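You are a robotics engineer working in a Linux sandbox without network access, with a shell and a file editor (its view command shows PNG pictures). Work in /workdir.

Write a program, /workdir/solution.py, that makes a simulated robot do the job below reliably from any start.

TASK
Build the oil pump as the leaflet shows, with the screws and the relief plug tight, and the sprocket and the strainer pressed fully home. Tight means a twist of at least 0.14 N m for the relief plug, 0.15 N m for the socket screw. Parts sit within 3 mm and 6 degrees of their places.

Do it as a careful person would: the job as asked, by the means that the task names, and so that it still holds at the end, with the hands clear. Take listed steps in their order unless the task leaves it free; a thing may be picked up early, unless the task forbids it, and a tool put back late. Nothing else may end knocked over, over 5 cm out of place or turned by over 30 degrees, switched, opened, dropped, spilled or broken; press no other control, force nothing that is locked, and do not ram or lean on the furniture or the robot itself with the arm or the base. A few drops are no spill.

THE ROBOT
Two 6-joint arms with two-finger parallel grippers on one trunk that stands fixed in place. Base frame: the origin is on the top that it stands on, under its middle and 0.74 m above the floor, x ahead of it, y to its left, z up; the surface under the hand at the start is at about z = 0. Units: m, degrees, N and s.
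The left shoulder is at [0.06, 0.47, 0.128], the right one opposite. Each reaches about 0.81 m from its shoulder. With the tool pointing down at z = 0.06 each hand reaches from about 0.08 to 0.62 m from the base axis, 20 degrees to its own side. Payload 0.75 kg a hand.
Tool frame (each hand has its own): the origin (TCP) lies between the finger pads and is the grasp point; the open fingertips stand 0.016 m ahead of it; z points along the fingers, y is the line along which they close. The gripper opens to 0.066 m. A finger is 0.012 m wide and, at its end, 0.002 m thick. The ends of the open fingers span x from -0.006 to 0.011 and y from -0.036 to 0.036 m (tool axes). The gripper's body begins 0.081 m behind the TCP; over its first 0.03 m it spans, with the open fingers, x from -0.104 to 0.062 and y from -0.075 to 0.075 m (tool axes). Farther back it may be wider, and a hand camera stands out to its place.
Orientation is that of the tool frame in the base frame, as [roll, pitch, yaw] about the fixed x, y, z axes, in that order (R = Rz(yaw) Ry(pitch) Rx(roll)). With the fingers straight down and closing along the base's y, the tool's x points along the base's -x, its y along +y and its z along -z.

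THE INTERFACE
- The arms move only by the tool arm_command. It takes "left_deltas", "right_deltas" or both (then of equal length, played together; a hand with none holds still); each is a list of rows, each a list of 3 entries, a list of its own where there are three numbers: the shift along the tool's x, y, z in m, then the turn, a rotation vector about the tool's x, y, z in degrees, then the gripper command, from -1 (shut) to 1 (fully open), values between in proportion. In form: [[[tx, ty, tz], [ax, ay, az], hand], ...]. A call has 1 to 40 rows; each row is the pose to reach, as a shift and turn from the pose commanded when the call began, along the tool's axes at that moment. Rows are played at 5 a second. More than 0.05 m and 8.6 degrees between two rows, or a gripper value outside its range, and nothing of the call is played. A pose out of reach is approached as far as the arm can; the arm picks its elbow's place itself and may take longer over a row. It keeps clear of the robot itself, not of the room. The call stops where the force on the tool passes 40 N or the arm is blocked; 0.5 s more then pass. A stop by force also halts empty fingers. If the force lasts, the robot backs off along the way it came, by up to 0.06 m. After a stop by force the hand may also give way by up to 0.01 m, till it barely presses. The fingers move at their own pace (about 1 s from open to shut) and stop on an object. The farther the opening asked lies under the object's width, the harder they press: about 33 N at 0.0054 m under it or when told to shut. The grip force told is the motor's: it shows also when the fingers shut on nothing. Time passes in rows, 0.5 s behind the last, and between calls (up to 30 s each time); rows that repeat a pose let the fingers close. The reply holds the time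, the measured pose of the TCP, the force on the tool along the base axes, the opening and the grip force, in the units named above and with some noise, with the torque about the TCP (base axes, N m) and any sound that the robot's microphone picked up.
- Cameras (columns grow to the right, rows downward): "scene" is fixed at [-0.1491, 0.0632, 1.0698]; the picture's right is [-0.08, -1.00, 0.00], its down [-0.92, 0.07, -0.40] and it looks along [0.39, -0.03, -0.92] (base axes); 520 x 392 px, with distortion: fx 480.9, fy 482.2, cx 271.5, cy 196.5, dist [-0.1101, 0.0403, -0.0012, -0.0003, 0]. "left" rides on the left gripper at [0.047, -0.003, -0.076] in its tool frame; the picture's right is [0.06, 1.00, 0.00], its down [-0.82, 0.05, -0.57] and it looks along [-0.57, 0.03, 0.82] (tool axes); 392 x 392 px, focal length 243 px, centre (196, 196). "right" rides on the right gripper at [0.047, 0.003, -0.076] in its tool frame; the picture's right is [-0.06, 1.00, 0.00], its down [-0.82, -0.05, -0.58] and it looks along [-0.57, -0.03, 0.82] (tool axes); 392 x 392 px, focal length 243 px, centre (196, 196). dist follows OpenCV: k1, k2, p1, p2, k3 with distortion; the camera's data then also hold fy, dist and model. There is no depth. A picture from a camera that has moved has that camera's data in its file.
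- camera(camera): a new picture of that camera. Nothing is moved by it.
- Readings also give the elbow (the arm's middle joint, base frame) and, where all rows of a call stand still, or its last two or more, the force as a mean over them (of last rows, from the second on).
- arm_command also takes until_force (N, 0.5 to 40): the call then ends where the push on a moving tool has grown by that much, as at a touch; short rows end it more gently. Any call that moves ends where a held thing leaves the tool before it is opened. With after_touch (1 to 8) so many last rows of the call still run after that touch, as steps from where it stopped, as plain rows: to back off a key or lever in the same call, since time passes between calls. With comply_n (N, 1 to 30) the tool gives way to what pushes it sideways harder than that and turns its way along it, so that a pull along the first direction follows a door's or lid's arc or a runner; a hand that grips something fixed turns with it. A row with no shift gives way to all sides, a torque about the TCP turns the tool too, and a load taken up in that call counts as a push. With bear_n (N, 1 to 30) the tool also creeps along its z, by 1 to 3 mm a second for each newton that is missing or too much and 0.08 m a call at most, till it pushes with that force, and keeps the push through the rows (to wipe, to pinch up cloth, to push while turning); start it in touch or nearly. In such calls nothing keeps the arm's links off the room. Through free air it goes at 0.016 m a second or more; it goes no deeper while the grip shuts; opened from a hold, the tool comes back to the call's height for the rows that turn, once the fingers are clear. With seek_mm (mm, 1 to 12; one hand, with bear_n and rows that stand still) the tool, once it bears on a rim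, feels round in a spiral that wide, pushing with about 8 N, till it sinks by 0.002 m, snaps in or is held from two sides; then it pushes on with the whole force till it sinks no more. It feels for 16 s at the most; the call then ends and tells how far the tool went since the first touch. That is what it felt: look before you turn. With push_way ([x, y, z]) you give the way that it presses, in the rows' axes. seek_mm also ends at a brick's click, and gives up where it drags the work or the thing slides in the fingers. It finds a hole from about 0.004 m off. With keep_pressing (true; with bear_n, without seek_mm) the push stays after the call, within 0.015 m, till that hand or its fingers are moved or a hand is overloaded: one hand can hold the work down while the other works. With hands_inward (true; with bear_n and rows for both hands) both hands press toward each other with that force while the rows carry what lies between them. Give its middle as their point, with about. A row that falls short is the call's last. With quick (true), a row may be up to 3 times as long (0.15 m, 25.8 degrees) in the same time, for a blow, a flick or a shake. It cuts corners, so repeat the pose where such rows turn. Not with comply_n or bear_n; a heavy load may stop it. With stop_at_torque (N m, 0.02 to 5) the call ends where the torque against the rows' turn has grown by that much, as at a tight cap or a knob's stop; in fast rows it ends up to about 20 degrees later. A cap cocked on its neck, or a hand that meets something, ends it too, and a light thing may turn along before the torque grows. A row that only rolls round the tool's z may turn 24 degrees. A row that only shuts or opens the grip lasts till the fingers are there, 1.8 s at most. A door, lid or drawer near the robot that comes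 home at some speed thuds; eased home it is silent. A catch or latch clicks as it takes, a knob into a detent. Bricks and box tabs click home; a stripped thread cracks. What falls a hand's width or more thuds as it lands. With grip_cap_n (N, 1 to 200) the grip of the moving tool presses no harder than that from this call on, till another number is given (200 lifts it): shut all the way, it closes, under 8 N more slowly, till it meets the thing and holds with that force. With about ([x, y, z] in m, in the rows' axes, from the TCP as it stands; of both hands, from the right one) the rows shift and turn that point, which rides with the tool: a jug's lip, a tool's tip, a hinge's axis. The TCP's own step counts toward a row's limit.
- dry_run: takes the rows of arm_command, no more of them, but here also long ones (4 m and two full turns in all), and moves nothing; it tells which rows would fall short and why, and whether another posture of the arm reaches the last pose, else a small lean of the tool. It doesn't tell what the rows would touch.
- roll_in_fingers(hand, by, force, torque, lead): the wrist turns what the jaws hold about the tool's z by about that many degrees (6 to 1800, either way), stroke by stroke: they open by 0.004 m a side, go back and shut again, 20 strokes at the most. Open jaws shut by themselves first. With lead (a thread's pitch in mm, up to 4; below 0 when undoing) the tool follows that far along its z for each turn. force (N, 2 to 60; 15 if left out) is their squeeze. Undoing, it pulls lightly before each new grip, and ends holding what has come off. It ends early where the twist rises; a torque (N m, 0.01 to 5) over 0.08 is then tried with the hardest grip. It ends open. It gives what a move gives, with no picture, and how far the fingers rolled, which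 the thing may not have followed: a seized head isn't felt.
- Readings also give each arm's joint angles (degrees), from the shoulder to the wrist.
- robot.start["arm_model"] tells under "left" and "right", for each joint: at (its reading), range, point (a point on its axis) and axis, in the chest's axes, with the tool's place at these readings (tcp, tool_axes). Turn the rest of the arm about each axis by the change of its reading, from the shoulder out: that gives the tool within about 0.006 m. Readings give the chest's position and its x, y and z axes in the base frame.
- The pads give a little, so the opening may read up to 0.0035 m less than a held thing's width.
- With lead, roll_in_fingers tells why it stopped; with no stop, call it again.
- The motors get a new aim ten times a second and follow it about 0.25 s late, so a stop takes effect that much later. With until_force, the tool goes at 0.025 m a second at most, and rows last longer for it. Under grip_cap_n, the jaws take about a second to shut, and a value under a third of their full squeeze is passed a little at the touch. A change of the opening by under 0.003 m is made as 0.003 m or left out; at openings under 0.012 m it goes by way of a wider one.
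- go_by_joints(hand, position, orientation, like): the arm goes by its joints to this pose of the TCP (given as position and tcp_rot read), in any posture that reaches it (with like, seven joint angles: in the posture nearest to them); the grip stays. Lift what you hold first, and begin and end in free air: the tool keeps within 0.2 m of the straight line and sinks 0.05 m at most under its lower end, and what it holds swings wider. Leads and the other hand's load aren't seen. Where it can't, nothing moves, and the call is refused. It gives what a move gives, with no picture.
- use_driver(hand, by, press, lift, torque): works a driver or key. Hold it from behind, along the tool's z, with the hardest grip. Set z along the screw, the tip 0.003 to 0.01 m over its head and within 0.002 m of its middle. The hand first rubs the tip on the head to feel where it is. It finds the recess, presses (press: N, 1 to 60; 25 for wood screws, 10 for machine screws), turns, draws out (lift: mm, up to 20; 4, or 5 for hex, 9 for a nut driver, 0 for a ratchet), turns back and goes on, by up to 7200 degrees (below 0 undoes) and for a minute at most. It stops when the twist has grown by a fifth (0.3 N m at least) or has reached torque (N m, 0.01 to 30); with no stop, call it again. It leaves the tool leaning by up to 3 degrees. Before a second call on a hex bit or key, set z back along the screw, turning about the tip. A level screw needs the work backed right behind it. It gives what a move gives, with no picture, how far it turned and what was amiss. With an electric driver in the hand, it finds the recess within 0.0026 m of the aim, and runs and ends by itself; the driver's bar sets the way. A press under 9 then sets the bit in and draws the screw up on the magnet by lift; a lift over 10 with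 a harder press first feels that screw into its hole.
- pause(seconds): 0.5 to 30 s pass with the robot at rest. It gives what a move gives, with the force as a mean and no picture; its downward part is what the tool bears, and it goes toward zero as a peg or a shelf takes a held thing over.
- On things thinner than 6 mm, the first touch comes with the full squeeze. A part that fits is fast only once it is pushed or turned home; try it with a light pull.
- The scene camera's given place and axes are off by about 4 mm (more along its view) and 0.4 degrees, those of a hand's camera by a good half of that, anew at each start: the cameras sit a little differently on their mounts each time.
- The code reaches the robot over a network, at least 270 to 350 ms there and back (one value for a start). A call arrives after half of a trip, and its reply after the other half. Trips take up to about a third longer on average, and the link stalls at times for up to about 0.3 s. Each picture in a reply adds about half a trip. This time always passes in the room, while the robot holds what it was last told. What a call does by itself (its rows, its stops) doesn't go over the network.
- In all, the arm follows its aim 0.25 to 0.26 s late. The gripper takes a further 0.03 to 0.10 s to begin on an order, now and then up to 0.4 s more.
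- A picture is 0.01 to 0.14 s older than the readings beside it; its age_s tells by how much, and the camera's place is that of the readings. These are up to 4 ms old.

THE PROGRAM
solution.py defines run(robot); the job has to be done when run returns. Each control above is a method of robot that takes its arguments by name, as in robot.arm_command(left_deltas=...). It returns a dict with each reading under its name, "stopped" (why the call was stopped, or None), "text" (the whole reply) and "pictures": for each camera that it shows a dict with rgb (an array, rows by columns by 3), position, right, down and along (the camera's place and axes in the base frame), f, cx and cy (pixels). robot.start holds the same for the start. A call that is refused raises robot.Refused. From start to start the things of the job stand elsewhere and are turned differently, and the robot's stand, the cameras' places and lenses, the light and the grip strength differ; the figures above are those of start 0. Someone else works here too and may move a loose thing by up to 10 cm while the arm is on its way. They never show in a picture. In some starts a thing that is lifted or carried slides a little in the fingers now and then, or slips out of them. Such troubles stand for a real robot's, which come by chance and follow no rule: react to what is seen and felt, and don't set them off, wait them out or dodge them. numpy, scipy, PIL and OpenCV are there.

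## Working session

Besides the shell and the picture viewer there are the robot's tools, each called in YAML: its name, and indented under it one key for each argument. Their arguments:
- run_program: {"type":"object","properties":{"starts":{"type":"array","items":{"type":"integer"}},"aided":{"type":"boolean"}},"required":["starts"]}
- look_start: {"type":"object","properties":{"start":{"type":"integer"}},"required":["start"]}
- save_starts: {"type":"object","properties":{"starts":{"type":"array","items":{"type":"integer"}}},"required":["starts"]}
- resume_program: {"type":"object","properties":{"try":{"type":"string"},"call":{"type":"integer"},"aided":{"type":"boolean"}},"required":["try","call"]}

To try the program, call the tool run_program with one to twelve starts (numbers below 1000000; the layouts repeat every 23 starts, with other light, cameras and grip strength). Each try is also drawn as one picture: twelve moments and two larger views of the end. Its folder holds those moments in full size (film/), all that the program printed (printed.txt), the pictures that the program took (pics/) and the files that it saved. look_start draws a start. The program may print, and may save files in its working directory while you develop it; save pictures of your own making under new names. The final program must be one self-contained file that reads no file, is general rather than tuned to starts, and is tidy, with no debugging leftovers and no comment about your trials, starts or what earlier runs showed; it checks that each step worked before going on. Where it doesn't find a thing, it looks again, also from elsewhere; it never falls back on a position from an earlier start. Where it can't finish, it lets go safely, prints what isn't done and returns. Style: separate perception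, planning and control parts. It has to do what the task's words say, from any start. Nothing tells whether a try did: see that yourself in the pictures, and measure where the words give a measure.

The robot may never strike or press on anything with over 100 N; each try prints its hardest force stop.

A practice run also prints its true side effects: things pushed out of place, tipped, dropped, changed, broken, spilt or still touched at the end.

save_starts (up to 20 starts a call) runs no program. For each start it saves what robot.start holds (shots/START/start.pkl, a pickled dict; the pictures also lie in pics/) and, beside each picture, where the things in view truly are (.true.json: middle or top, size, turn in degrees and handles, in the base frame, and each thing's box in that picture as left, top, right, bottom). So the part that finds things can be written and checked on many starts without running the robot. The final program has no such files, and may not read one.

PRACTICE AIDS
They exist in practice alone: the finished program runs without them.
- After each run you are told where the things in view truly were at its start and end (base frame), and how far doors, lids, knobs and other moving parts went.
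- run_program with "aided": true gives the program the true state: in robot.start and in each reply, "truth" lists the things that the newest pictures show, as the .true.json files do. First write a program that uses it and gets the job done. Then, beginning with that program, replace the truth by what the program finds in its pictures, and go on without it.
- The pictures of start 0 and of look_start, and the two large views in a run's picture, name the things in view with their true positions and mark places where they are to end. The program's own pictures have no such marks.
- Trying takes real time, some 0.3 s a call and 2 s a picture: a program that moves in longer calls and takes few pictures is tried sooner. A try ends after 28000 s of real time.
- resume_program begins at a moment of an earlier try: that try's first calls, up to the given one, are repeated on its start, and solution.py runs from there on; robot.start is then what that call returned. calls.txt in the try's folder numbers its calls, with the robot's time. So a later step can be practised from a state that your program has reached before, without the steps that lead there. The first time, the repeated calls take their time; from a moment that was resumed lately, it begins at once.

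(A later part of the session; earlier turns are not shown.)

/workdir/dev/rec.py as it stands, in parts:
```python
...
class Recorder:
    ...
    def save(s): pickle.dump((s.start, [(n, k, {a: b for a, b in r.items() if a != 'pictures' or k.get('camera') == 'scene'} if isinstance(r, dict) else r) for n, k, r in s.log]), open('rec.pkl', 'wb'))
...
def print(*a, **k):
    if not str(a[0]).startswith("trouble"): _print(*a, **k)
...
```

```bash
cd /workdir; cat src/65_arm.py src/35_parts.py
```

```text
class Trouble(Exception):
    """A step has gone wrong in a way that another try may mend."""


class Friction:
    """Learns how far each joint's aim has to lead it: for its sag, and for a dry friction that grows with its load."""

    def __init__(self):
        self.states = np.array([[0.0] * 6, [0, -0.165, -0.15, -0.55, -0.45, 0],
                                [0.11, 0.14, 0.12, 0.13, 0.17, 0.12], [0, 0.105, 0.1, 0.3, 0.3, 0]]).T
        self.covariance = np.tile(np.diag([0.06, 0.03, 0.08, 0.025]) ** 2, (6, 1, 1))

    @staticmethod
    def causes(loads, ways):
        return np.c_[np.ones(6), loads, ways * np.ones(6), ways * np.abs(loads)]

    def lead(self, loads, ways):
        return (self.states * self.causes(loads, ways)).sum(1)

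    def expect_change(self, spread):
        self.covariance[:, 0, 0] += spread ** 2

    def learn(self, lead, loads, moved):
        """A joint that has come to rest in free air trails its aim by all of these."""
        self.expect_change(0.015)
        causes = self.causes(loads, np.sign(moved))
        for joint in np.flatnonzero(np.abs(moved) > 0.6):
            h, P = causes[joint], self.covariance[joint]
            miss = lead[joint] - h @ self.states[joint]
            variance = h @ P @ h + max(0.17, abs(miss) / 2) ** 2
            self.states[joint] += P @ h * miss / variance
            self.covariance[joint] = P - np.outer(P @ h, h @ P) / variance


class Arm:
    """Moves one arm to true poses, against the friction and the softness of its joints."""

    FULL_OPENING = 66.0
    SHOULDER = 1
    SCATTER = np.array([0.1, 0.1, 0.12, 0.1, 0.1, 0.1])
    STIFFNESS = np.radians([70, 245, 280, 62, 110, 10])

    def __init__(self, robot, side):
        self.robot, self.side, start = robot, side, robot.start
        chest = pose(np.array(start["chest position"]) * 1000, nearest_rotation(np.array(start["chest axes"]).T))
        self.chain = Chain(start["arm_model"][side], chest)
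        self.calibration, self.friction = Calibration(self.chain), Friction()
        self.sounds = []
        self.note(start)
        self.aim, self.asked_opening = self.joints, self.FULL_OPENING

    def note(self, reply):
        """Takes in the readings of a reply; the reading of the tool's pose sharpens those of the joints."""
        def reading(name):
            return np.array(reply[f"{self.side}_{name}"], float)

        self.read = pose(reading("position") * 1000, from_angles(*reading("tcp_rot")))
        joints = reading("joint angles")[Chain.JOINTS]
        J, miss = self.chain.jacobian(joints), difference(self.read, self.chain.place(joints)[0])
        self.joints = joints + np.linalg.solve(J.T @ J + 0.5 * np.eye(6), J.T @ miss)
        self.opening = float(reading("opening")) * 1000
        self.force = reading("ft_force")  #DEV
        self.sounds.append(str(reply.get("heard", "")))
        self.twist, self.reply = -reading("torque") @ self.read[:3, 2], reply

    def has_heard(self, sound):
        return any(sound in heard for heard in self.sounds)

    def tool(self):
        return self.calibration.predict(self.joints)[0]

    def aim_for(self, joints, ways=0):
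        return joints + self.friction.lead(self.chain.gravity_loads(joints), ways)

    def relax(self):
        """Sets the aim to where the joints are, so that the arm pushes on nothing."""
        self.aim = self.aim_for(self.joints)
        T = self.chain.place(self.aim)[0]
        try:
            self.note(self.robot.go_by_joints(hand=self.side, position=(T[:3, 3] / 1000).tolist(),
                                              orientation=to_angles(T[:3, :3]).tolist(),
                                              like=np.insert(self.aim, 2, 0.0).tolist()))
        except self.robot.Refused:
            self.note(self.robot.pause(seconds=0.5))

    def command(self, steps, **options):
        """Plays rows, given as poses from the commanded one; a call that is cut short leaves the arm relaxed."""
        grip = 2 * self.asked_opening / self.FULL_OPENING - 1
        rows = [[(shift / 1000).tolist(), turn.tolist(), grip] for shift, turn in steps]
        self.note(self.robot.arm_command(**{self.side + "_deltas": rows}, **options))
        self.stop = self.reply["stopped"]
        if not self.stop and "out of reach" in self.reply["text"]:
            self.stop = "a pose is out of its reach"
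        if not self.stop and "bear_n" not in options and np.abs(self.aim - self.joints).max() > 8:
            self.stop = "it is far from its aim"
        dev_command(self, options)  #DEV
        if self.stop:
            self.relax()
        return not self.stop

    def play(self, aims, **options):
        """Commands these joint angles, one set to a row."""
        while aims:
            back, steps = inverse(self.chain.place(self.aim)[0]), []
            for aim in aims[:40]:
                step = back @ self.chain.place(aim)[0]
                if np.abs(aim - self.aim).sum() > 170 and np.linalg.norm(rotation_vector(step[:3, :3])) > 140:
                    break
                steps.append((step[:3, 3], rotation_vector(step[:3, :3])))
            self.aim, aims = aims[len(steps) - 1], aims[len(steps):]
            if not self.command(steps, **options):
                raise Trouble(f"the {self.side} arm was stopped: {self.stop}")

    def rows_to(self, last, aim, stride):
        """Even steps from one aim to another, none longer than the stride or than a row may turn."""
        count = 1
        while True:
            aims = np.linspace(last, aim, count + 1)
            poses = [self.chain.place(a)[0] for a in aims]
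            steps = np.array([difference(b, a) for a, b in zip(poses, poses[1:])]).reshape(-1, 2, 3)
            over = max((np.linalg.norm(steps, axis=2) / (stride, 7.5)).max(), np.abs(aims[1] - aims[0]).max() / 12)
            if over <= 1:
                return list(aims[1:])
            count = int(np.ceil(count * over))

    def follow(self, *legs, stride=40.0, free=True, extra=0.0):
        """Goes along legs, each a list of joint readings; it takes up the joints' slack first and rests after each."""
        aims, here = [self.aim], self.joints
        for leg in legs:
            for index, there in enumerate(leg):
                moved = there - here
                ways = np.clip(moved / 0.05, -1, 1)
                if index == 0 and np.abs(moved).max() > 1:
                    aims += self.rows_to(aims[-1], self.aim_for(here, ways), 40.0)
                aims += self.rows_to(aims[-1], self.aim_for(there, ways) + ways * extra, stride)
                here = there
            aims += aims[-1:] * 2
        self.play(aims[1:] + [self.aim_for(here)])
        if free:
            self.friction.learn(aims[-1] - self.joints, self.chain.gravity_loads(self.joints), moved)
            if np.abs(self.joints - here).max() > 1.2:
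                log("    off its aim", self.joints - here)  #DEV
                self.relax()

    def admits(self, tool, opening):
        """Asks the robot whether it lets the fingers, so far open, come to a true pose and a little nearer its foot."""
        outward = (tool[:3, 3] - self.chain.points[1]) * (1, 1, 0)
        if np.linalg.norm(outward) > 230:
            return True
        high = self.chain.reach(shifted(tool, 60 * UP + 40 * unit(outward)), ease=0)
        goal = None if high is None else self.calibration.joints_for(shifted(tool, -4 * unit(outward)), high)
        if goal is None:
            return False
        if abs(self.asked_opening - opening) > 1:
            self.grip(opening)
        back = inverse(self.chain.place(self.aim)[0])
        steps = [back @ self.chain.place(aim)[0] for aim in (*np.linspace(self.aim, high, 7)[1:], goal)]
        rows = [[(step[:3, 3] / 1000).tolist(), rotation_vector(step[:3, :3]).tolist(), 1] for step in steps]
        log("    dry", to_angles(tool[:3, :3]), self.robot.dry_run(**{self.side + "_deltas": rows})["text"][:110])  #DEV
        return f"{len(rows)} (row" not in self.robot.dry_run(**{self.side + "_deltas": rows})["text"]

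    def straight(self, start, end, near):
        """Joint readings along a straight line between true poses, or None if it leaves the arm's reach."""
        path = []
        for T in between(start, end, int(np.linalg.norm(end[:3, 3] - start[:3, 3]) / 25) + 1):
            near = self.calibration.joints_for(T, near)
            if near is None:
                return None
            path.append(near)
        return path

    def move(self, target, stride=12.0, free=True):
        """Goes straight to a true pose nearby."""
        path = self.straight(self.tool(), target, self.joints)
        if path is None:
            raise Trouble(f"the {self.side} arm can't reach")
        self.follow(path, stride=stride, free=free)

    def grip(self, opening, **options):
        self.asked_opening = min(opening, self.FULL_OPENING)
        self.play([self.aim] * 2, **options)

    def dip_way(self, point):
        """How a point of the tool moves for each mm that the shoulder alone raises it, and the turn for that."""
        motion = lever(self.tool()[:3, :3] @ point)[:3] @ self.chain.jacobian(self.joints)[:, self.SHOULDER]
        return motion / motion[2], np.eye(6)[self.SHOULDER] / motion[2]

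    def dip(self, point, depth):
        """Lowers a point of the tool by the shoulder alone, which leaves no sideways scatter; a stop just ends it."""
        with contextlib.suppress(Trouble):
            self.follow([self.joints - depth * self.dip_way(point)[1]], stride=4.0, free=False)

    def correction(self, miss, point, tolerance):
        """The change of joints that best makes up for a miss at a point of the tool, moving few of them."""
        J = lever(self.tool()[:3, :3] @ point) @ self.chain.jacobian(self.joints) / tolerance[:, None]
        miss, options = miss / tolerance, []
        for used in list(itertools.product((0, 1), repeat=6))[1:]:
            change = np.linalg.lstsq(J * used, miss, rcond=None)[0] * used
            options.append((np.sum((J @ change - miss) ** 2) + 0.5 * np.sum((J * self.SCATTER * used) ** 2), change))
        return min(options, key=lambda option: option[0])[1]

    def line_up(self, target, point, heights, sideways, turn=0.6, tries=8):
        """Brings a point of the tool to where a dip of the shoulder takes it to its place in the target pose.

        It ends between the two heights over that place, and gives the miss that is left.
        """
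        tolerance, extra = np.array([sideways, sideways, 0.8, 0.6, 0.6, turn]), np.zeros(6)
        for attempt in range(tries + 1):
            tool, way = self.tool(), self.dip_way(point)[0]
            miss = np.r_[apply(target, point) - apply(tool, point), difference(target, tool)[3:]]
            inside = heights[0] <= -miss[2] <= heights[1]
            miss[:3] += way * (-miss[2] if inside else np.mean(heights))
            near = np.hypot(*miss[:2]) < sideways * (1 + 0.5 * attempt / tries)
            if attempt == tries or (inside and near and (np.abs(miss[3:]) < 1.5 * tolerance[3:]).all()):
                log("    line_up", attempt, miss)  #DEV
                return np.linalg.norm(miss[:3])
            before, change = self.joints, self.correction(miss, point, tolerance)
            self.follow([before + change], free=False, extra=extra)
            DEV.setdefault('lu', []).append((self.side, attempt, before, change, extra, self.joints, miss))  #DEV
            short = np.abs(change) - (self.joints - before) * np.sign(change)
            extra = np.where(change == 0, extra, (extra + 0.5 * short.clip(-0.25, 0.25)).clip(-0.3, 0.6))

    def press(self, target, force, point):
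        """Goes on to a true pose with a push straight down; each joint is led by as much as it will give."""
        goal = self.calibration.joints_for(target, self.joints)
        if goal is None:
            raise Trouble(f"the {self.side} arm can't reach")
        J = lever(target[:3, :3] @ point)[:3] @ self.chain.jacobian(goal)
        give = np.degrees(J.T @ (-force * UP)) / 1000 / self.STIFFNESS
        aim = self.aim_for(goal, 0.5 * np.clip((goal - self.joints) / 0.3, -1, 1)) + give
        self.play(self.rows_to(self.aim, aim, 5.0) + [aim] * 3)
        dev_press(self, give)  #DEV

    def press_on(self, target, force, point):
        """Presses toward a true pose a few mm at a time, for as long as the tool gets on and nothing snaps."""
        while True:
            before = self.tool()[2, 3]
            left = max(0, before - 4 - target[2, 3])
            self.press(shifted(target, UP * left), force, point)
            if left == 0 or self.tool()[2, 3] > before - 2 or self.has_heard("snap"):
                return

    def sink(self, target):
        """Goes down to a true pose in short moves, for as long as the tool gets on."""
        while True:
            left = max(0, self.tool()[2, 3] - 13 - target[2, 3])
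            self.move(shifted(target, UP * left), 4.0, free=False)
            if left == 0 or self.tool()[2, 3] > target[2, 3] + left + 6:
                return

    def ease(self):
        """Takes a push back by degrees."""
        self.play(self.rows_to(self.aim, self.aim_for(self.joints), 10.0))

    def bear(self, force, seek=None, turns=(0.0, 0.0)):
        """Pushes straight down, feeling round for a hole or turning about the upright if asked; then relaxes."""
        down = -self.tool()[2, :3]
        options = {"bear_n": force, **({"seek_mm": seek} if seek else {})}
        if down[2] < 0.999:
            options["push_way"] = down.tolist()
        if self.command([(np.zeros(3), down * turn) for turn in turns], **options):
            self.relax()

    def roll(self, angle, step=22.0, **options):
        """Turns the wrist alone, clockwise as seen from behind; tells whether it went all the way."""
        count = int(np.ceil(abs(angle) / step))
        self.aim = self.aim + angle * self.chain.clockwise
        turns = np.r_[np.arange(1, count + 1), count] / count * angle
        return self.command([(np.zeros(3), UP * turn) for turn in turns], **options)


# ---------------------------------------------------------------------------------------------------------
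# The parts in the leaflet's order, and how each is held and fitted
# ---------------------------------------------------------------------------------------------------------

COVER_TOP, SHAFT_TOP, DOWEL_TOP = BODY_TOP + 9.2, 106.0, 65.3
SEATED, LOOSE, HELD, PLACED, STUCK = "in its seat", "upright on the bench", "held", "in its place", "stuck over its place"
LOST, ASTRAY = "out of sight", "lying any way"


@dataclass(eq=False)
class Part:
    """Heights are those of the part's foot over the bench; the hold is a point of the part, for the fingertips."""

    name: str
    shape: Shape
    seat: tuple               # its tray, and x, y, z and turn in that; None for a part that lies loose
    hold: tuple
    width: float              # between the fingers
    place: tuple              # x and y on the body
    mouths: tuple             # where it enters a hole or meets a pin, from the top down
    let_go: float
    home: float
    pressed_at: tuple = None  # the opening of the fingers that press it home, and the height where they end
    push: float = 0.0         # N, for a press fit
    snaps: bool = False
    squeeze: float = 200.0    # N, at most
    grasp_period: float = 0   # the fingers close along its x, or multiples of this from it; 0 for any way
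    period: float = 0         # the turns in which it fits; 0 for any
    symmetry: float = 0       # the turn after which it looks the same; 0 if it is round
    lead: float = 0.0         # of its thread
    turned_at: float = 0.0    # the height on it of the fingertips that turn it
    tight: float = 0.0        # N m
    rests: tuple = (0, 90)    # the tilts at which it may lie on a level place
    reversible: bool = False  # both of its ends are alike
    groove: float = 0.0       # the height of a groove, where only that tells its ends apart
    waists: tuple = ()        # the heights at which it may be taken to be stood up, the best first

    def __post_init__(self):
        self.where = SEATED if self.seat else LOOSE
        self.pose = self.information = self.sweep = None
        self.height = self.shape.corners()[:, 2].max()
        self.sinks = self.pressed_at is not None and self.pressed_at[1] > self.home + self.height + 2
        self.leeway = 0.8 if self.snaps else 1.8
        self.middle = UP * self.height / 2
        self.waists = [UP * height for height in self.waists] or [self.middle]
        self.failed_holds = []


def list_parts():
    parts = [
        Part("idler pin", pin_shape(), ("left", 45, -25, 4), (0, 0, 29), 12, IDLER_AT, (POCKET_FLOOR,), 16, 14, (0, 51),
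             reversible=True, waists=(18.5, 28, 9)),
        Part("drive gear", drive_gear_shape(), ("left", 45, 30, 4, -90), (0, 0, 72), 12, SHAFT_AT,
             (BODY_TOP - 13, POCKET_FLOOR), 16, 14, (0, SHAFT_TOP), symmetry=40, waists=(49, 62, 76)),
        Part("idler gear", idler_gear_shape(), None, (0, 0, 17), 36, IDLER_AT, (BODY_TOP,), 36.5, POCKET_FLOOR,
             (16, BODY_TOP), grasp_period=20, period=40, symmetry=40, reversible=True)]
    for number, (seat, place) in enumerate(zip((-48, -8), DOWELS_AT), 1):
        parts.append(Part(f"dowel {number}", dowel_shape(), ("left", seat, -30, 4), (0, 0, 17.5), 8, place,
                          (BODY_TOP,), 41.3, 41.3, (0, DOWEL_TOP), push=27, reversible=True))
    parts += [
        Part("relief piston", piston_shape(), ("right", 20, 36, 4), (0, 0, 17), 14, RELIEF_AT, (COLLAR_TOP,), 49, 14,
             (0, COLLAR_TOP), rests=(0, 90, 180), groove=6.6),
        Part("relief spring", spring_shape(), ("right", 20, 0, 4), (0, 0, 16), 12, RELIEF_AT, (COLLAR_TOP,), 50, 36,
             (0, COLLAR_TOP), squeeze=10, reversible=True),
        Part("relief plug", plug_shape(), ("right", -30, -38, 9, -60), (0, 0, 11), 24, RELIEF_AT, (COLLAR_TOP,), 62, 58,
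             grasp_period=60, symmetry=60, lead=1.35, turned_at=11, tight=0.14, rests=(0, 90, 47, 180), waists=(13,)),
        Part("cover", cover_shape(), None, (*SHAFT_AT, 14), 27.5, (0, 0), (SHAFT_TOP, DOWEL_TOP), BODY_TOP + 0.5,
             BODY_TOP, (16, BODY_TOP + 26.7), grasp_period=180, period=360, symmetry=360, rests=(0,))]
    for number, (seat, place) in enumerate(zip(((-48, 36), (-14, 36), (-48, 0), (-14, 0)), SCREWS_AT), 1):
        parts.append(Part(f"screw {number}", screw_shape(), ("right", *seat, 4), (0, 0, 21.5), 13, place,
                          (COVER_TOP, BODY_TOP), BODY_TOP - 2, 42, lead=1.25, turned_at=23.5, tight=0.15,
                          rests=(0, 81, 180), waists=(24,)))
    return parts + [
        Part("shaft seal", seal_shape(), None, (0, 0, 2.5), 24, SHAFT_AT, (SHAFT_TOP,), 79.4, 79.4, (16, 88.4), push=27,
             reversible=True),
        Part("sprocket", sprocket_shape(), None, (0, 0, 8), 25.6, SHAFT_AT, (SHAFT_TOP,), 89.3, 89.3, (16, 107.3),
             push=35, snaps=True, symmetry=20, rests=(0, 180)),
        Part("strainer", strainer_shape(), ("left", -45, 30, 4), (0, 0, 69), 50, STRAINER_AT, (BODY_TOP,), 38, 38,
             (24, 118), push=35, snaps=True, rests=(0, 76, 180), waists=(74,))]
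```

```bash
cd /workdir; cat > tmp/sheet.py <<'E'
import sys,glob,os
from PIL import Image, ImageDraw
run,a,b=sys.argv[1],int(sys.argv[2]),int(sys.argv[3]); n=int(sys.argv[4]) if len(sys.argv)>4 else 4
fs=sorted([f for f in glob.glob(f'runs/{run}/pics/*.png') if a<=int(os.path.basename(f).split('_')[0])<=b],key=lambda f:int(os.path.basename(f).split('_')[0]))
S=int(sys.argv[5]) if len(sys.argv)>5 else 392
im=Image.new('RGB',(n*S,((len(fs)+n-1)//n)*S))
for i,f in enumerate(fs):
    p=Image.open(f).convert('RGB').resize((S,S)); ImageDraw.Draw(p).text((3,3),os.path.basename(f),fill=(255,255,0)); im.paste(p,(i%n*S,i//n*S))
im.save('tmp/sheet.png'); print(len(fs))
E
python tmp/sheet.py 065_start142 88 165 5 320
```

```text
14
```

View /workdir/tmp/sheet.png

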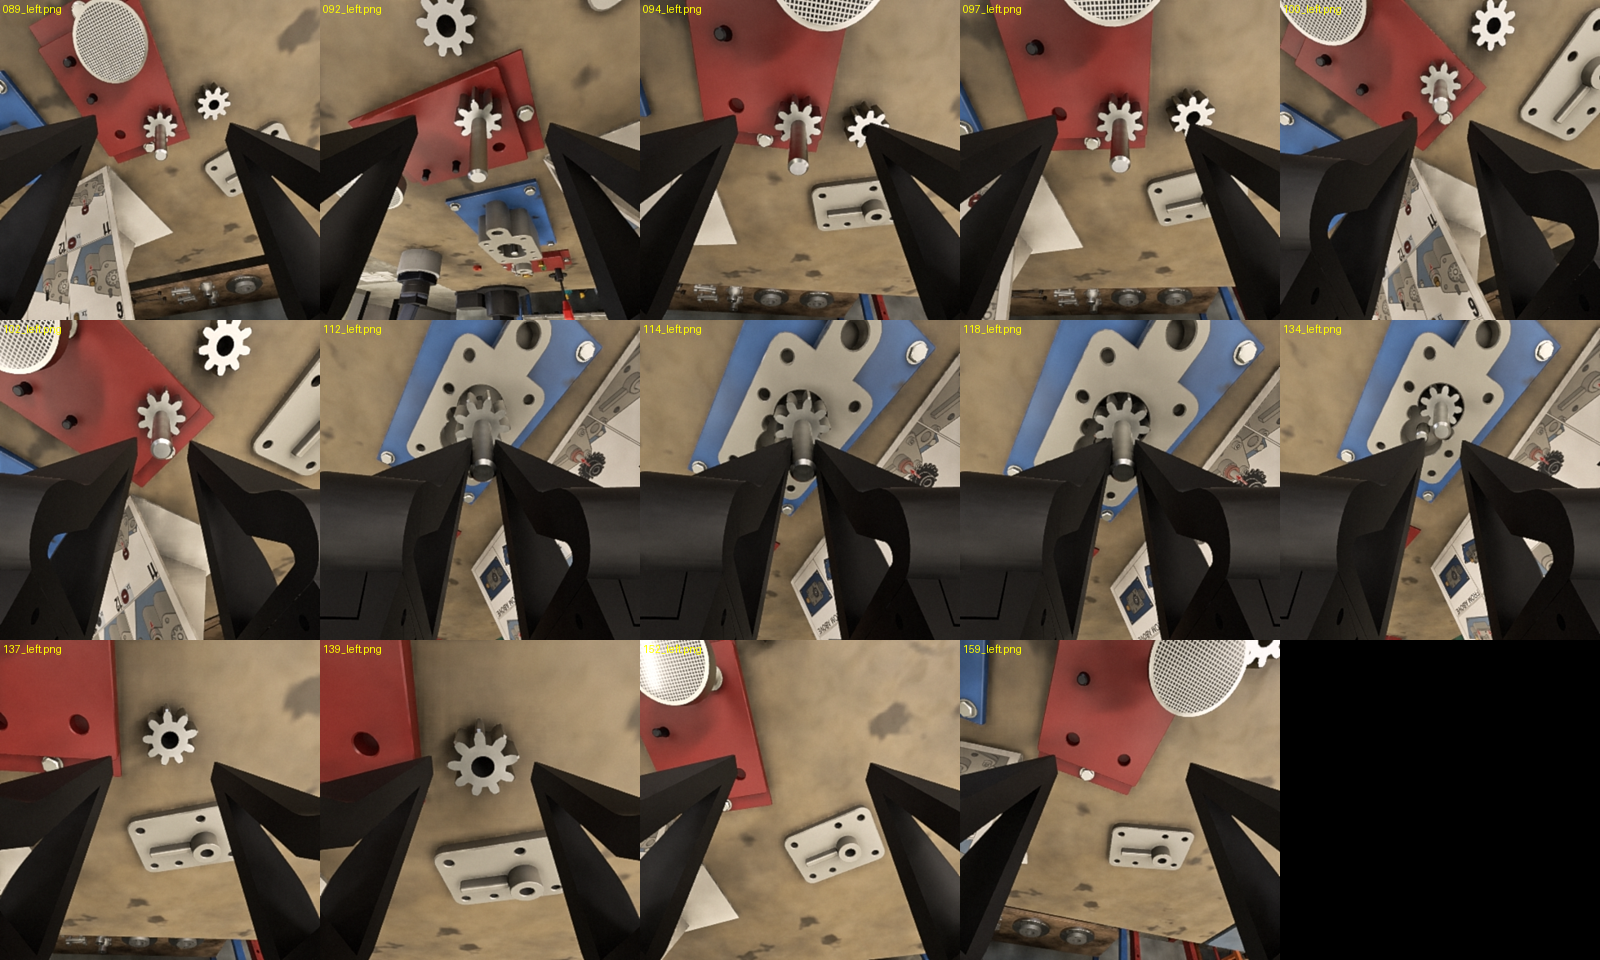

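```bash
cd /workdir; python tmp/sheet.py 065_start142 160 260 6 270
```

```text
33
```

View /workdir/tmp/sheet.png

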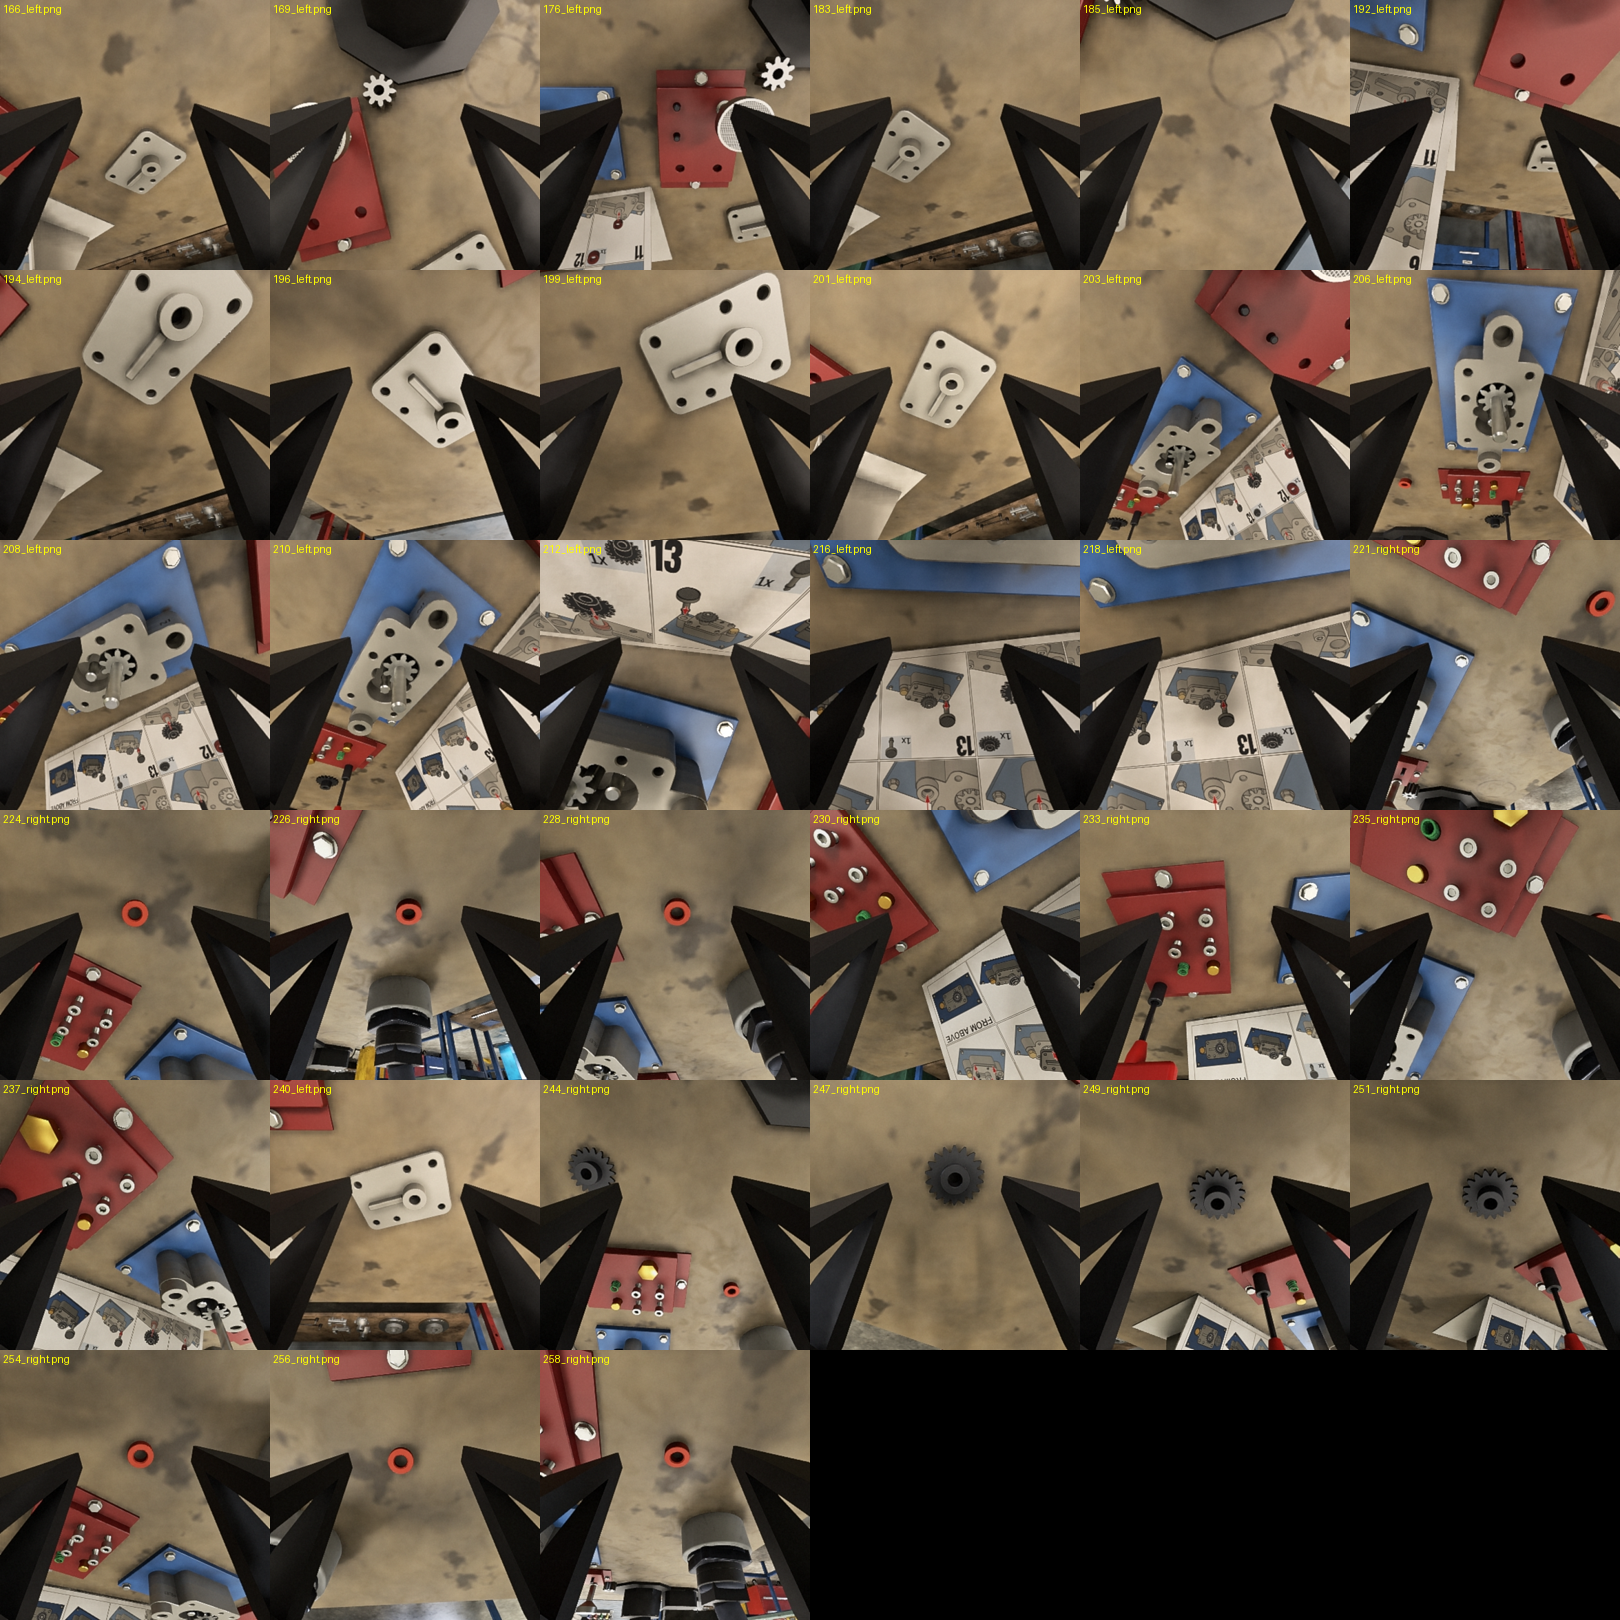

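```bash
cd /workdir; ls dev; cat dev/e1.py dev/e2.py dev/p.py dev/e9.py dev/e10.py dev/off.py; cat dev/rec.py | head -150
```

```text
an1.py
an10.py
an2.py
an3.py
an4.py
an5.py
an6.py
an7.py
an8.py
an9.py
ba0.py
base0.py
build.sh
cal.py
cal1.py
cal2.py
cal3.py
e1.py
e10.py
e2.py
e3.py
e4.py
e5.py
e6.py
e7.py
e8.py
e9.py
ed.py
exp1.py
exp10.py
exp11.py
exp12.py
exp13.py
exp14.py
exp15.py
exp16.py
exp17.py
exp18.py
exp19.py
exp2.py
exp20.py
exp21.py
exp3.py
exp4.py
exp5.py
exp6.py
exp7.py
exp8.py
exp9.py
hunt.py
kin.py
leads.py
leads2.py
lg.sh
lib.py
lint.py
mont.py
off.py
ok.py
p.py
rec.py
scrap.py
see.py
sl.py
st.py
tr.py
def experiment(robot): final_run(robot); log('END')
def experiment(robot):
    job = restore(robot, RESUME); all_steps = job.steps; first = job.done
    steps = all_steps()[first:LAST]
    for k, step in enumerate(steps, first):
        if not job.persist(*step[1:]): print('FAILED', step[0]); break
        dev_step(job, step[0], k)
    else: print('OK')
SEED=1; COUNT=3; SPAN=(0.25,0.9)
def experiment(robot):
    job = restore(robot, '/workdir/runs/057_start88/cp_03.pkl'); h = job.hands[0]; part = job.bench.part('idler pin')
    job.active = h; part.pose, part.where = job.bench.place_of(part, part.home), PLACED; h.arm.asked_opening = h.arm.opening
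    print(job.persist(job.fit, part))
def experiment(robot):
    """The whole job; COUNT parts are let go in the midst of their way to the body."""
    global dev_lifted
    key = int(abs(robot.start['pictures']['scene']['position'][1]) * 1e5); rng = np.random.default_rng(key + SEED)
    names = [p.name for p in list_parts()]; w = np.array([0.4 if n.startswith('screw') else 0.6 if n.startswith('dowel') else 1 for n in names])
    chosen = set(rng.choice(names, COUNT, replace=False, p=w / w.sum())); log('CHOSEN', chosen)
    plain = Arm.command
    def dev_lifted(hand):
        part = hand.held
        if part.name not in chosen or hand.plan.turn is None: return
        def command(arm, steps, **options):
            if len(steps) < 12 or hand.held is not part: return plain(arm, steps, **options)
            Arm.command = plain; chosen.discard(part.name)
            far = np.r_[0, np.cumsum([np.linalg.norm(b[0] - a[0]) for a, b in zip(steps, steps[1:])])]
            f = rng.uniform(*SPAN); k = max(1, int(np.searchsorted(far, f * far[-1])) - 1)
            rows = [[(s / 1000).tolist(), t.tolist(), -1 if i < k else 2 * (arm.opening + 6) / 66 - 1] for i, (s, t) in enumerate(steps[:k + 3])]
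            arm.note(robot.arm_command(**{arm.side + '_deltas': rows})); arm.relax(); robot.pause(seconds=1.0); arm.grip(0)
            r = robot.camera(camera='scene'); T = arm.tool() @ hand.grasp
            log('DROP', part.name, round(f, 2), 'hand', apply(DEV['shift'] @ T, part.middle).round(), truth_of(part, T), 'body', (DEV['shift'] @ hand.bench.body.pose)[:2, 3].round())
            arm.stop = 'forced drop'; return False
        Arm.command = command
    Job.TRIES = 4
    final_run(robot); log('END')
"""Offline job from a checkpoint, with dry_run always agreeing."""
exec(open('/workdir/dev/lib.py').read())
class _U(pickle.Unpickler):
    def find_class(s,m,n): return globals()[n] if n in globals() and isinstance(globals()[n],type) and not m.startswith('numpy') else super().find_class(m,n)
def offline(path):
    job=_U(open(path,'rb')).load()[0]; fresh={p.name:p for p in list_parts()}
    for p in job.bench.parts: p.__dict__.update({k:v for k,v in fresh[p.name].__dict__.items() if k not in ('pose','information','where','failed_holds')})
    return job
Arm.admits=lambda s,tool,opening: np.linalg.norm(((tool[:3,3]-s.chain.points[1])*(1,1,0)))>135
# ---- development harness ----
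import pickle, time, os, sys, traceback
np.set_printoptions(precision=2, suppress=True, linewidth=190)
class Recorder:
    def __init__(s, robot):
        s.robot, s.start, s.Refused, s.log = robot, robot.start, robot.Refused, []
    def __getattr__(s, name):
        def call(**kw):
            try: r = getattr(s.robot, name)(**kw)
            except s.Refused as e:
                s.log.append((name, kw, ('refused', str(e)))); log('REFUSED', name, e); raise
            s.log.append((name, kw, r)); DEV['clock'] = r.get('clock', DEV['clock']); DEV['n'] += 1; return r
        return call
    def save(s): pickle.dump((s.start, [(n, k, {a: b for a, b in r.items() if a != 'pictures' or k.get('camera') == 'scene'} if isinstance(r, dict) else r) for n, k, r in s.log]), open('rec.pkl', 'wb'))
LOG = []; DEV = dict(clock=0, n=0, rec=None)
def log(*a):
    with open('log.txt', 'a') as f: print(f"{DEV['n']:4d} {DEV['clock']:6.0f}", *[round(float(x), 2) if isinstance(x, (float, np.floating)) else x for x in a], file=f)
def sound(r): return ' '.join(l for l in r['text'].split('\n') if not l.startswith(('left_','right_','clock','chest','left joints allow','right joints allow')))[:400]
def dev_command(arm, options):
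    s = sound(arm.reply)
    if s.startswith('stops so far'): s = ''
    if s.strip() or arm.stop: log('    !', arm.side, options, arm.stop, s)
TRUE = {'cover': 'pump cover', 'sprocket': 'chain sprocket', 'strainer': 'oil strainer'}
def true_name(n): return TRUE.get(n, 'socket screw' if n.startswith('screw') else 'dowel' if n.startswith('dowel') else n)
def truth_of(part, T):
    T = DEV.get('shift', np.eye(4)) @ T
    tr = [t for t in DEV['rec'].log[-1][2].get('truth', []) if t['name'] == true_name(part.name)]
    if not tr: return ''
    h = part.shape.corners()[:, 2].max(); c = apply(T, (0, 0, h / 2))
    t = min(tr, key=lambda t: np.linalg.norm(np.array(t['centre']) * 1000 - c))
    return f"true-believed {np.array(t['centre']) * 1000 - c} yaw {t['yaw']} ({yaw_of(T):.1f}) tilt {t['tilt']} z {t['foot_top_z']}"
def dev_look(hand, fit, before, things, loose):
    a = hand.arm; held = [(hand.held.name, a.tool() @ hand.grasp)] if hand.held else []
    log(f'  look#{len(LOG)}', None if fit is None else (round(fit.share(), 2), fit.count()), difference(a.tool(), before), truth_of(hand.held, held[0][1]) if held else '')
    for p in loose:
        if fit: log('     ', p.name, round(fit.share(p), 2), fit.matched[p.name], difference(fit.pose_of(p), p.pose), 'z', fit.pose_of(p)[2, 3], truth_of(p, fit.pose_of(p)))
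    LOG.append(('look', a.side, DEV['rec'].log[-1][2], hand.eye.camera()[0], hand.eye.mount, a.opening, [(t.name, fit.pose_of(t) if fit else t.pose) for t in things], held))
def dev_grasp(hand, fit, thing):
    log(f'  grasp#{len(LOG)}', round(fit.share(), 2), fit.count(), difference(fit.pose_of(thing), thing.pose))
    LOG.append(('grasp', hand.side, DEV['rec'].log[-1][2], hand.eye.mount, hand.eye.mount, hand.arm.opening, [], [(thing.name, fit.pose_of(thing))]))
def dev_scan(p, found, sought):
    if sought or (found and found[0][0] > 0.45): log('  scan', p.name, [round(s, 2) for s, _ in found], found[0][1][:2, 3] if found else '', truth_of(p, found[0][1]) if found else '')
HUNTS = []
def dev_hunt(hand, part, search, rough, score, T):
    log('  HUNT', part.name, 'rough', rough[0], 'score', score, 'filled', search.filled(search.patch, T), 'at', apply(T, part.middle), 'tilt', tilt_of(T), truth_of(part, T))
    tr = [t for t in DEV['rec'].log[-1][2].get('truth', []) if t['name'] == true_name(part.name)]
    HUNTS.append(dict(name=part.name, pics=[(l[2]['pictures'][hand.side], l[3], l[4], l[5]) for l in LOG[-len(search.plain_views):]], things=[(t.name, t.pose) for t in search.things], rough=rough[1], T=T, truth=tr, shift=DEV.get('shift', np.eye(4))))
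    pickle.dump(HUNTS, open('hunts.pkl', 'wb'))
def dev_down(hand, tool): log('  DOWN', difference(hand.arm.tool(), tool), 'F', hand.arm.force, 'open', hand.arm.opening)
def dev_lifted(hand):
    if DEV.get('drop'): DEV.pop('drop')(hand)
def dev_step(job, name, k): job.done = k + 1; checkpoint(job, name)
def dev_trouble(job, t): log('TROUBLE', str(t)[:160], [f.name for f in traceback.extract_tb(t.__traceback__)][1:])
def dev_depth(hand, tag, h):
    log('  ' + tag, h, difference(hand.arm.tool() @ hand.grasp, hand.bench.place_of(hand.held, h, hand.plan.turn)), 'F', hand.arm.force, 'open', hand.arm.opening)
def dev_press(arm, give):
    J = arm.chain.jacobian(arm.joints); w = np.r_[np.degrees(arm.force) / 1000, arm.reply[arm.side + '_torque']]
    if 0: log('      tau', -J.T @ w, 'lag', arm.aim - arm.aim_for(arm.joints), 'give', give)
def dev_survey(job):
    tr = {t['name']: t for t in job.robot.start.get('truth', [])}; b = job.bench
    log('SURVEY', *[f"{difference(t.pose, b.body.pose)[[0, 1, 5]]}" for t in b.trays.values()], 'body', b.body.pose[:2, 3], round(yaw_of(b.body.pose), 2), [p.name for p in b.loose() if p.pose is None])
    if 'hex key' in tr: DEV['shift'] = flat_pose(*(np.array(tr['hex key']['centre'][:2]) * 1000 + [-52, 273])) @ inverse(b.body.pose)
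def _module(): sys.modules.setdefault(__name__, type(sys)(__name__)).__dict__.update({k: v for k, v in globals().items() if isinstance(v, type)})
def _robots(job, r):
    job.robot = r
    if hasattr(job, 'overview'): job.overview.robot = r
    for h in job.hands: h.arm.robot = h.eye.robot = r
def checkpoint(job, name):
    r = job.robot; _robots(job, None); _module()
    job.shift = DEV.get('shift', np.eye(4)); pickle.dump((job, DEV['n'], DEV['clock']), open(f"cp_{job.done:02d}.pkl", 'wb')); log('CHECKPOINT', job.done, name, 'call', DEV['n']); _robots(job, r)
def restore(robot, path):
    _module(); job, DEV['n'], DEV['clock'] = pickle.load(open(path, 'rb')); _robots(job, robot)
    fresh = {p.name: p for p in list_parts()}
    for p in job.bench.parts: p.__dict__.update({k: v for k, v in fresh[p.name].__dict__.items() if k not in ('pose', 'information', 'where', 'failed_holds') and (k not in p.__dict__ or k in Part.__dataclass_fields__)})
    job.bench.body.shape = body_shape(); job.bench.trays['left'].shape = tray_shape(55); job.bench.trays['right'].shape = tray_shape(56); job.bench.key.shape = key_shape(); job.bench.leaflet.shape = leaflet_shape(); job.bench.trunk.shape.plain = 0
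    for h in job.hands: h.plan = getattr(h, 'plan', None)
    job.retrying = False
    pass; DEV['shift'] = getattr(job, 'shift', np.eye(4))
    for h in job.hands: h.arm.note(robot.pause(seconds=0.5)); h.arm.relax()
    return job
final_run = run
_print = print
def print(*a, **k):
    if not str(a[0]).startswith("trouble"): _print(*a, **k)
def run(robot):
    rec = DEV['rec'] = Recorder(robot)
    try: experiment(rec)
    except Exception: print(traceback.format_exc()[-90:]); log(traceback.format_exc()[-1500:])
    finally:
        rec.save(); pickle.dump(DEV.get('lu'), open('lu.pkl', 'wb')); pickle.dump(LOG, open('log.pkl', 'wb'))
```

```bash
cd /workdir; cat src/20_shape.py; sed -n 1,174p src/30_things.py | grep -n "def trunk_shape" -A45
```

```text
# ---------------------------------------------------------------------------------------------------------
# Shapes: what a thing hides, and which of its edges show in which colour channel
# ---------------------------------------------------------------------------------------------------------

BRIGHT, BLUE, RED, GREEN, ANY = range(5)
NEAR_SIDE, ALL_ROUND, FAR_SIDE = -1, 0, 1


class Shape:
    """A rigid thing as convex solids, edge samples and upright cylinder walls, in its own frame.

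    An edge sample has a point, a tangent, an outward direction, a colour channel, a sign that is +1 where
    the channel is higher on the inner side, and the side of the thing, as seen, on which it shows.
    """

    def __init__(self):
        self.solids = []
        self.samples = np.zeros((0, 12))
        self.walls = []
        self.plain = 0

    def painted(self):
        """Notes that the solids so far are of one plain colour."""
        self.plain = len(self.solids)
        return self

    def hull(self, points):
        points = np.asarray(points, float)
        planes = np.unique(ConvexHull(points).equations.round(4), axis=0)
        self.solids.append((points, planes))
        return self

    def prism(self, outline, z0, z1):
        return self.hull([(x, y, z) for x, y in outline for z in (z0, z1)])

    def cylinder(self, x, y, r, z0, z1):
        return self.prism(arc(x, y, r, count=17), z0, z1)

    def turned(self, *profile):
        """A round solid about the z axis, from radii and heights."""
        count = 17 if max(profile)[0] < 10 else 33
        return self.hull([(x, y, z) for r, z in profile for x, y in arc(0, 0, r, count=count)])

    def edge(self, outline, z, channel, sign, spacing=2.0, count=None, shows=ALL_ROUND):
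        """Samples a level edge whose inner side lies to the left."""
        outline = np.asarray(outline, float)
        steps = np.diff(outline, axis=0)
        along = np.r_[0, np.cumsum(np.linalg.norm(steps, axis=1))]
        count = count or max(2, int(along[-1] / spacing))
        s = (np.arange(count) + 0.5) / count * along[-1]
        points = np.c_[np.interp(s, along, outline[:, 0]), np.interp(s, along, outline[:, 1]), np.full(count, z)]
        tangent = np.c_[unit(steps[np.searchsorted(along, s) - 1]), np.zeros(count)]
        rows = np.c_[points, tangent, np.cross(tangent, UP), np.tile((channel, sign, shows), (count, 1))]
        self.samples = np.vstack([self.samples, rows])
        return self

    def line(self, a, b, outward, channel, sign, count):
        """Samples a straight edge that runs in any direction."""
        a, b = np.asarray(a, float), np.asarray(b, float)
        points = a + (np.arange(count)[:, None] + 0.5) / count * (b - a)
        rest = np.tile([*unit(b - a), *outward, channel, sign, 0], (count, 1))
        self.samples = np.vstack([self.samples, np.c_[points, rest]])
        return self

    def ring(self, x, y, r, z, channel, sign, count=24, shows=ALL_ROUND):
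        return self.edge(arc(x, y, r, count=3 * count + 1), z, channel, sign, count=count, shows=shows)

    def hole(self, x, y, r, z, count=20):
        return self.ring(x, y, r, z, BRIGHT, -1, count)

    def wall(self, x, y, r, z0, z1, channel, sign):
        self.walls.append((x, y, r, z0, z1, channel, sign))
        return self

    def above(self, level):
        """What shows of the shape where it stands in a hole up to a level."""
        s = Shape()
        s.solids = [(np.maximum(points, (-np.inf, -np.inf, level)), planes) for points, planes in self.solids]
        return s

    def corners(self):
        return np.vstack([points for points, _ in self.solids])

    def edges_from(self, eye):
        """All edge samples, with the outlines that the round walls have from this point of view."""
        rows = [self.samples]
        for x, y, r, z0, z1, channel, sign in self.walls:
            to_eye = eye[:2] - (x, y)
            bearing = np.degrees(np.arctan2(to_eye[1], to_eye[0]))
            spread = np.degrees(np.arccos(min(r / max(np.linalg.norm(to_eye), 1e-6), 1.0)))
            for side in (-1, 1):
                out = heading(bearing + side * spread)
                for z in np.linspace(z0, z1, max(3, int((z1 - z0) / 1.2))):
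                    rows.append([[x + r * out[0], y + r * out[1], z, *UP, *out, channel, sign, 0]])
        return np.vstack(rows)

    def hides(self, eye, points):
        """Which of the points lie behind or inside the thing, all in its own frame."""
        hidden = np.zeros(len(points), bool)
        rays = points - eye
        for _, planes in self.solids:
            height = planes[:, :3] @ eye + planes[:, 3]
            rate = rays @ planes[:, :3].T
            rate[np.abs(rate) < 1e-9] = 1e-9
            crossing = -height / rate
            enter = np.where(rate < 0, crossing, 0.0).max(axis=1)
            leave = np.where(rate > 0, crossing, 1.0).min(axis=1)
            hidden |= np.maximum(enter, 0.0) < np.minimum(leave, 1.0) - 1e-4
        return hidden


class Outline(Shape):
    """A shape's outline from any side, as edges of one channel and sign."""

    SPACING = 1.6

    def __init__(self, shape, channel, sign):
        super().__init__()
        self.solids, self.kind = shape.solids, (channel, sign, ALL_ROUND)

    def rim(self, points, eye):
        """Edge samples round one convex solid."""
        rays, middle = points - eye, points.mean(0)
        ahead, *across = np.linalg.svd([middle - eye])[2]
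        flat = np.float32(rays @ np.transpose(across) / (rays @ ahead)[:, None])
        ring = points[cv2.convexHull(flat, returnPoints=False).ravel()]
        steps = np.roll(ring, -1, axis=0) - ring
        outward = np.cross(steps, unit(ring - eye))
        outward *= np.sign((outward * (ring - middle)).sum(1))[:, None]
        along = np.r_[0, np.cumsum(np.linalg.norm(outward, axis=1))]
        index, fraction = np.divmod(np.interp(np.arange(0.5, along[-1], self.SPACING), along, np.arange(len(along))), 1)
        k = index.astype(int)
        kinds = np.tile(self.kind, (len(k), 1))
        return np.c_[ring[k] + steps[k] * fraction[:, None], unit(steps[k]), unit(outward[k]), kinds]

    def edges_from(self, eye):
        rims = np.vstack([self.rim(points, eye) for points, _ in self.solids])
        beyond = eye + 3 * (rims[:, :3] + 0.8 * rims[:, 6:9] - eye)
        return rims[~self.hides(eye, beyond)]


class Room:
    """Things as convex solids in the base frame, filled in under what overhangs."""

    def __init__(self, things):
        self.planes, lows, highs = [], [], []
        for thing in things:
            for points, _ in thing.shape.solids:
                points = apply(thing.pose, points)
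                points, planes = Shape().hull(np.vstack([points, points * (1, 1, 0) - UP])).solids[0]
                self.planes.append(planes[planes[:, 2] > -0.99])
                lows.append(points.min(0))
                highs.append(points.max(0))
        self.lows, self.highs = np.array(lows), np.array(highs)

    def onto_tops(self, places):
        """Points of the bench, raised onto what stands there."""
        places = places.copy()
        for planes in self.planes:
            tops = planes[planes[:, 2] > 0.1]
            raised = np.c_[places[:, :2], (-(places[:, :2] @ tops[:, :2].T + tops[:, 3]) / tops[:, 2]).min(1)]
            over = ((raised @ planes[:, :3].T + planes[:, 3]).max(1) < 0.01) & (raised[:, 2] > places[:, 2])
            places[over] = raised[over]
        return places

    def is_open(self, points):
        """Which of the points have nothing over them."""
        return self.onto_tops(points)[:, 2] == points[:, 2]

    def gaps(self, points, margins, floor=0.0):
        """The gap to the bench and to each solid that is near, in multiples of the points' margins."""
        gaps, reach = [((points[:, 2] - floor) / margins).min()], 2 * margins[:, None]
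        low, high = points - reach, points + reach
        for k in np.flatnonzero(((self.highs > low.min(0)) & (self.lows < high.max(0))).all(1)):
            near = ((self.highs[k] > low) & (self.lows[k] < high)).all(1)
            if near.any():
                planes = self.planes[k]
                gaps.append(((points[near] @ planes[:, :3].T + planes[:, 3]).max(1) / margins[near]).min())
        return np.array(gaps)


130:def trunk_shape(shoulders):
131-    """The robot's mast and the feet of its arms, with the room that the robot keeps round them."""
132-    s = Shape().cylinder(0, 0, 55, 0, 80).cylinder(0, 0, 35, 0, 900)
133-    for x, y, _ in shoulders:
134-        s.cylinder(x, y, 100, 0, 12).cylinder(x, y, 97, 0, 195)
135-    return s
136-
137-
138-FINGER_SECTIONS = np.array([(16, 3.5, 0, 2.2), (14, 7.8, 0.2, 3.6), (-18, 15, 3.4, 17), (-46, 27, 6.5, 24),
139-                            (-56, 28, 7, 29), (-81, 24, 7, 29)])
140-FINGERTIP = np.array([0.0, 0.0, 16.0])
141-GRIPPER_BOXES = [((-22, -78, -115), (22, 78, -81)), ((-120, -22, -150), (-60, 22, -100)),
142-                 ((38, -14, -90), (62, 14, -70)), ((-35, -35, -230), (35, 35, -120))]
143-
144-
145-def gripper_points(opening):
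146-    """Points all over the fingers and the gripper's body, in the tool's frame."""
147-    depths = np.r_[16, 14:-82:-6]
148-    half, inner, outer = (np.interp(-depths, -FINGER_SECTIONS[:, 0], FINGER_SECTIONS[:, k]) for k in (1, 2, 3))
149-    fingers = [np.c_[half * across, side * (opening / 2 + face), depths]
150-               for across in (-1, -0.5, 0, 0.5, 1) for face in (inner, outer) for side in (1, -1)]
151-    return np.vstack(fingers + [box_surface(low, high, 14) for low, high in GRIPPER_BOXES])
152-
153-
154-def fingers_shape(opening):
155-    """The fingers in the tool's frame."""
156-    s = Shape()
157-    for side in (1, -1):
158-        for first, last in ((0, 2), (2, 3), (3, 5)):
159-            s.hull([(x, side * (opening / 2 + y), z) for z, half, inner, outer in FINGER_SECTIONS[first:last + 1]
160-                    for x in (-half, half) for y in (inner, outer)])
161-    return s
162-
163-
164-def finger_edges(opening):
165-    """The edges of the fingers that the hand's camera sees."""
166-    s = Shape()
167-    for side in (1, -1):
168-        for a, b, outward, count in (((7.73, 3.44, 14), (14.31, 16.93, -18), (1, 0, 0.3), 40),
169-                                     ((-3.13, 0.26, 14), (-20.89, 5.19, -35), (0, -side, 0), 50),
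170-                                     ((2.2, 0.08, 16.23), (-2.2, 0.08, 16.23), (0, -side, 0), 8)):
171-            s.line(*(np.array([a, b]) + (0, opening / 2, 0)) * (1, side, 1), outward, BRIGHT, -1, count)
172-    return s
173-
174-
```

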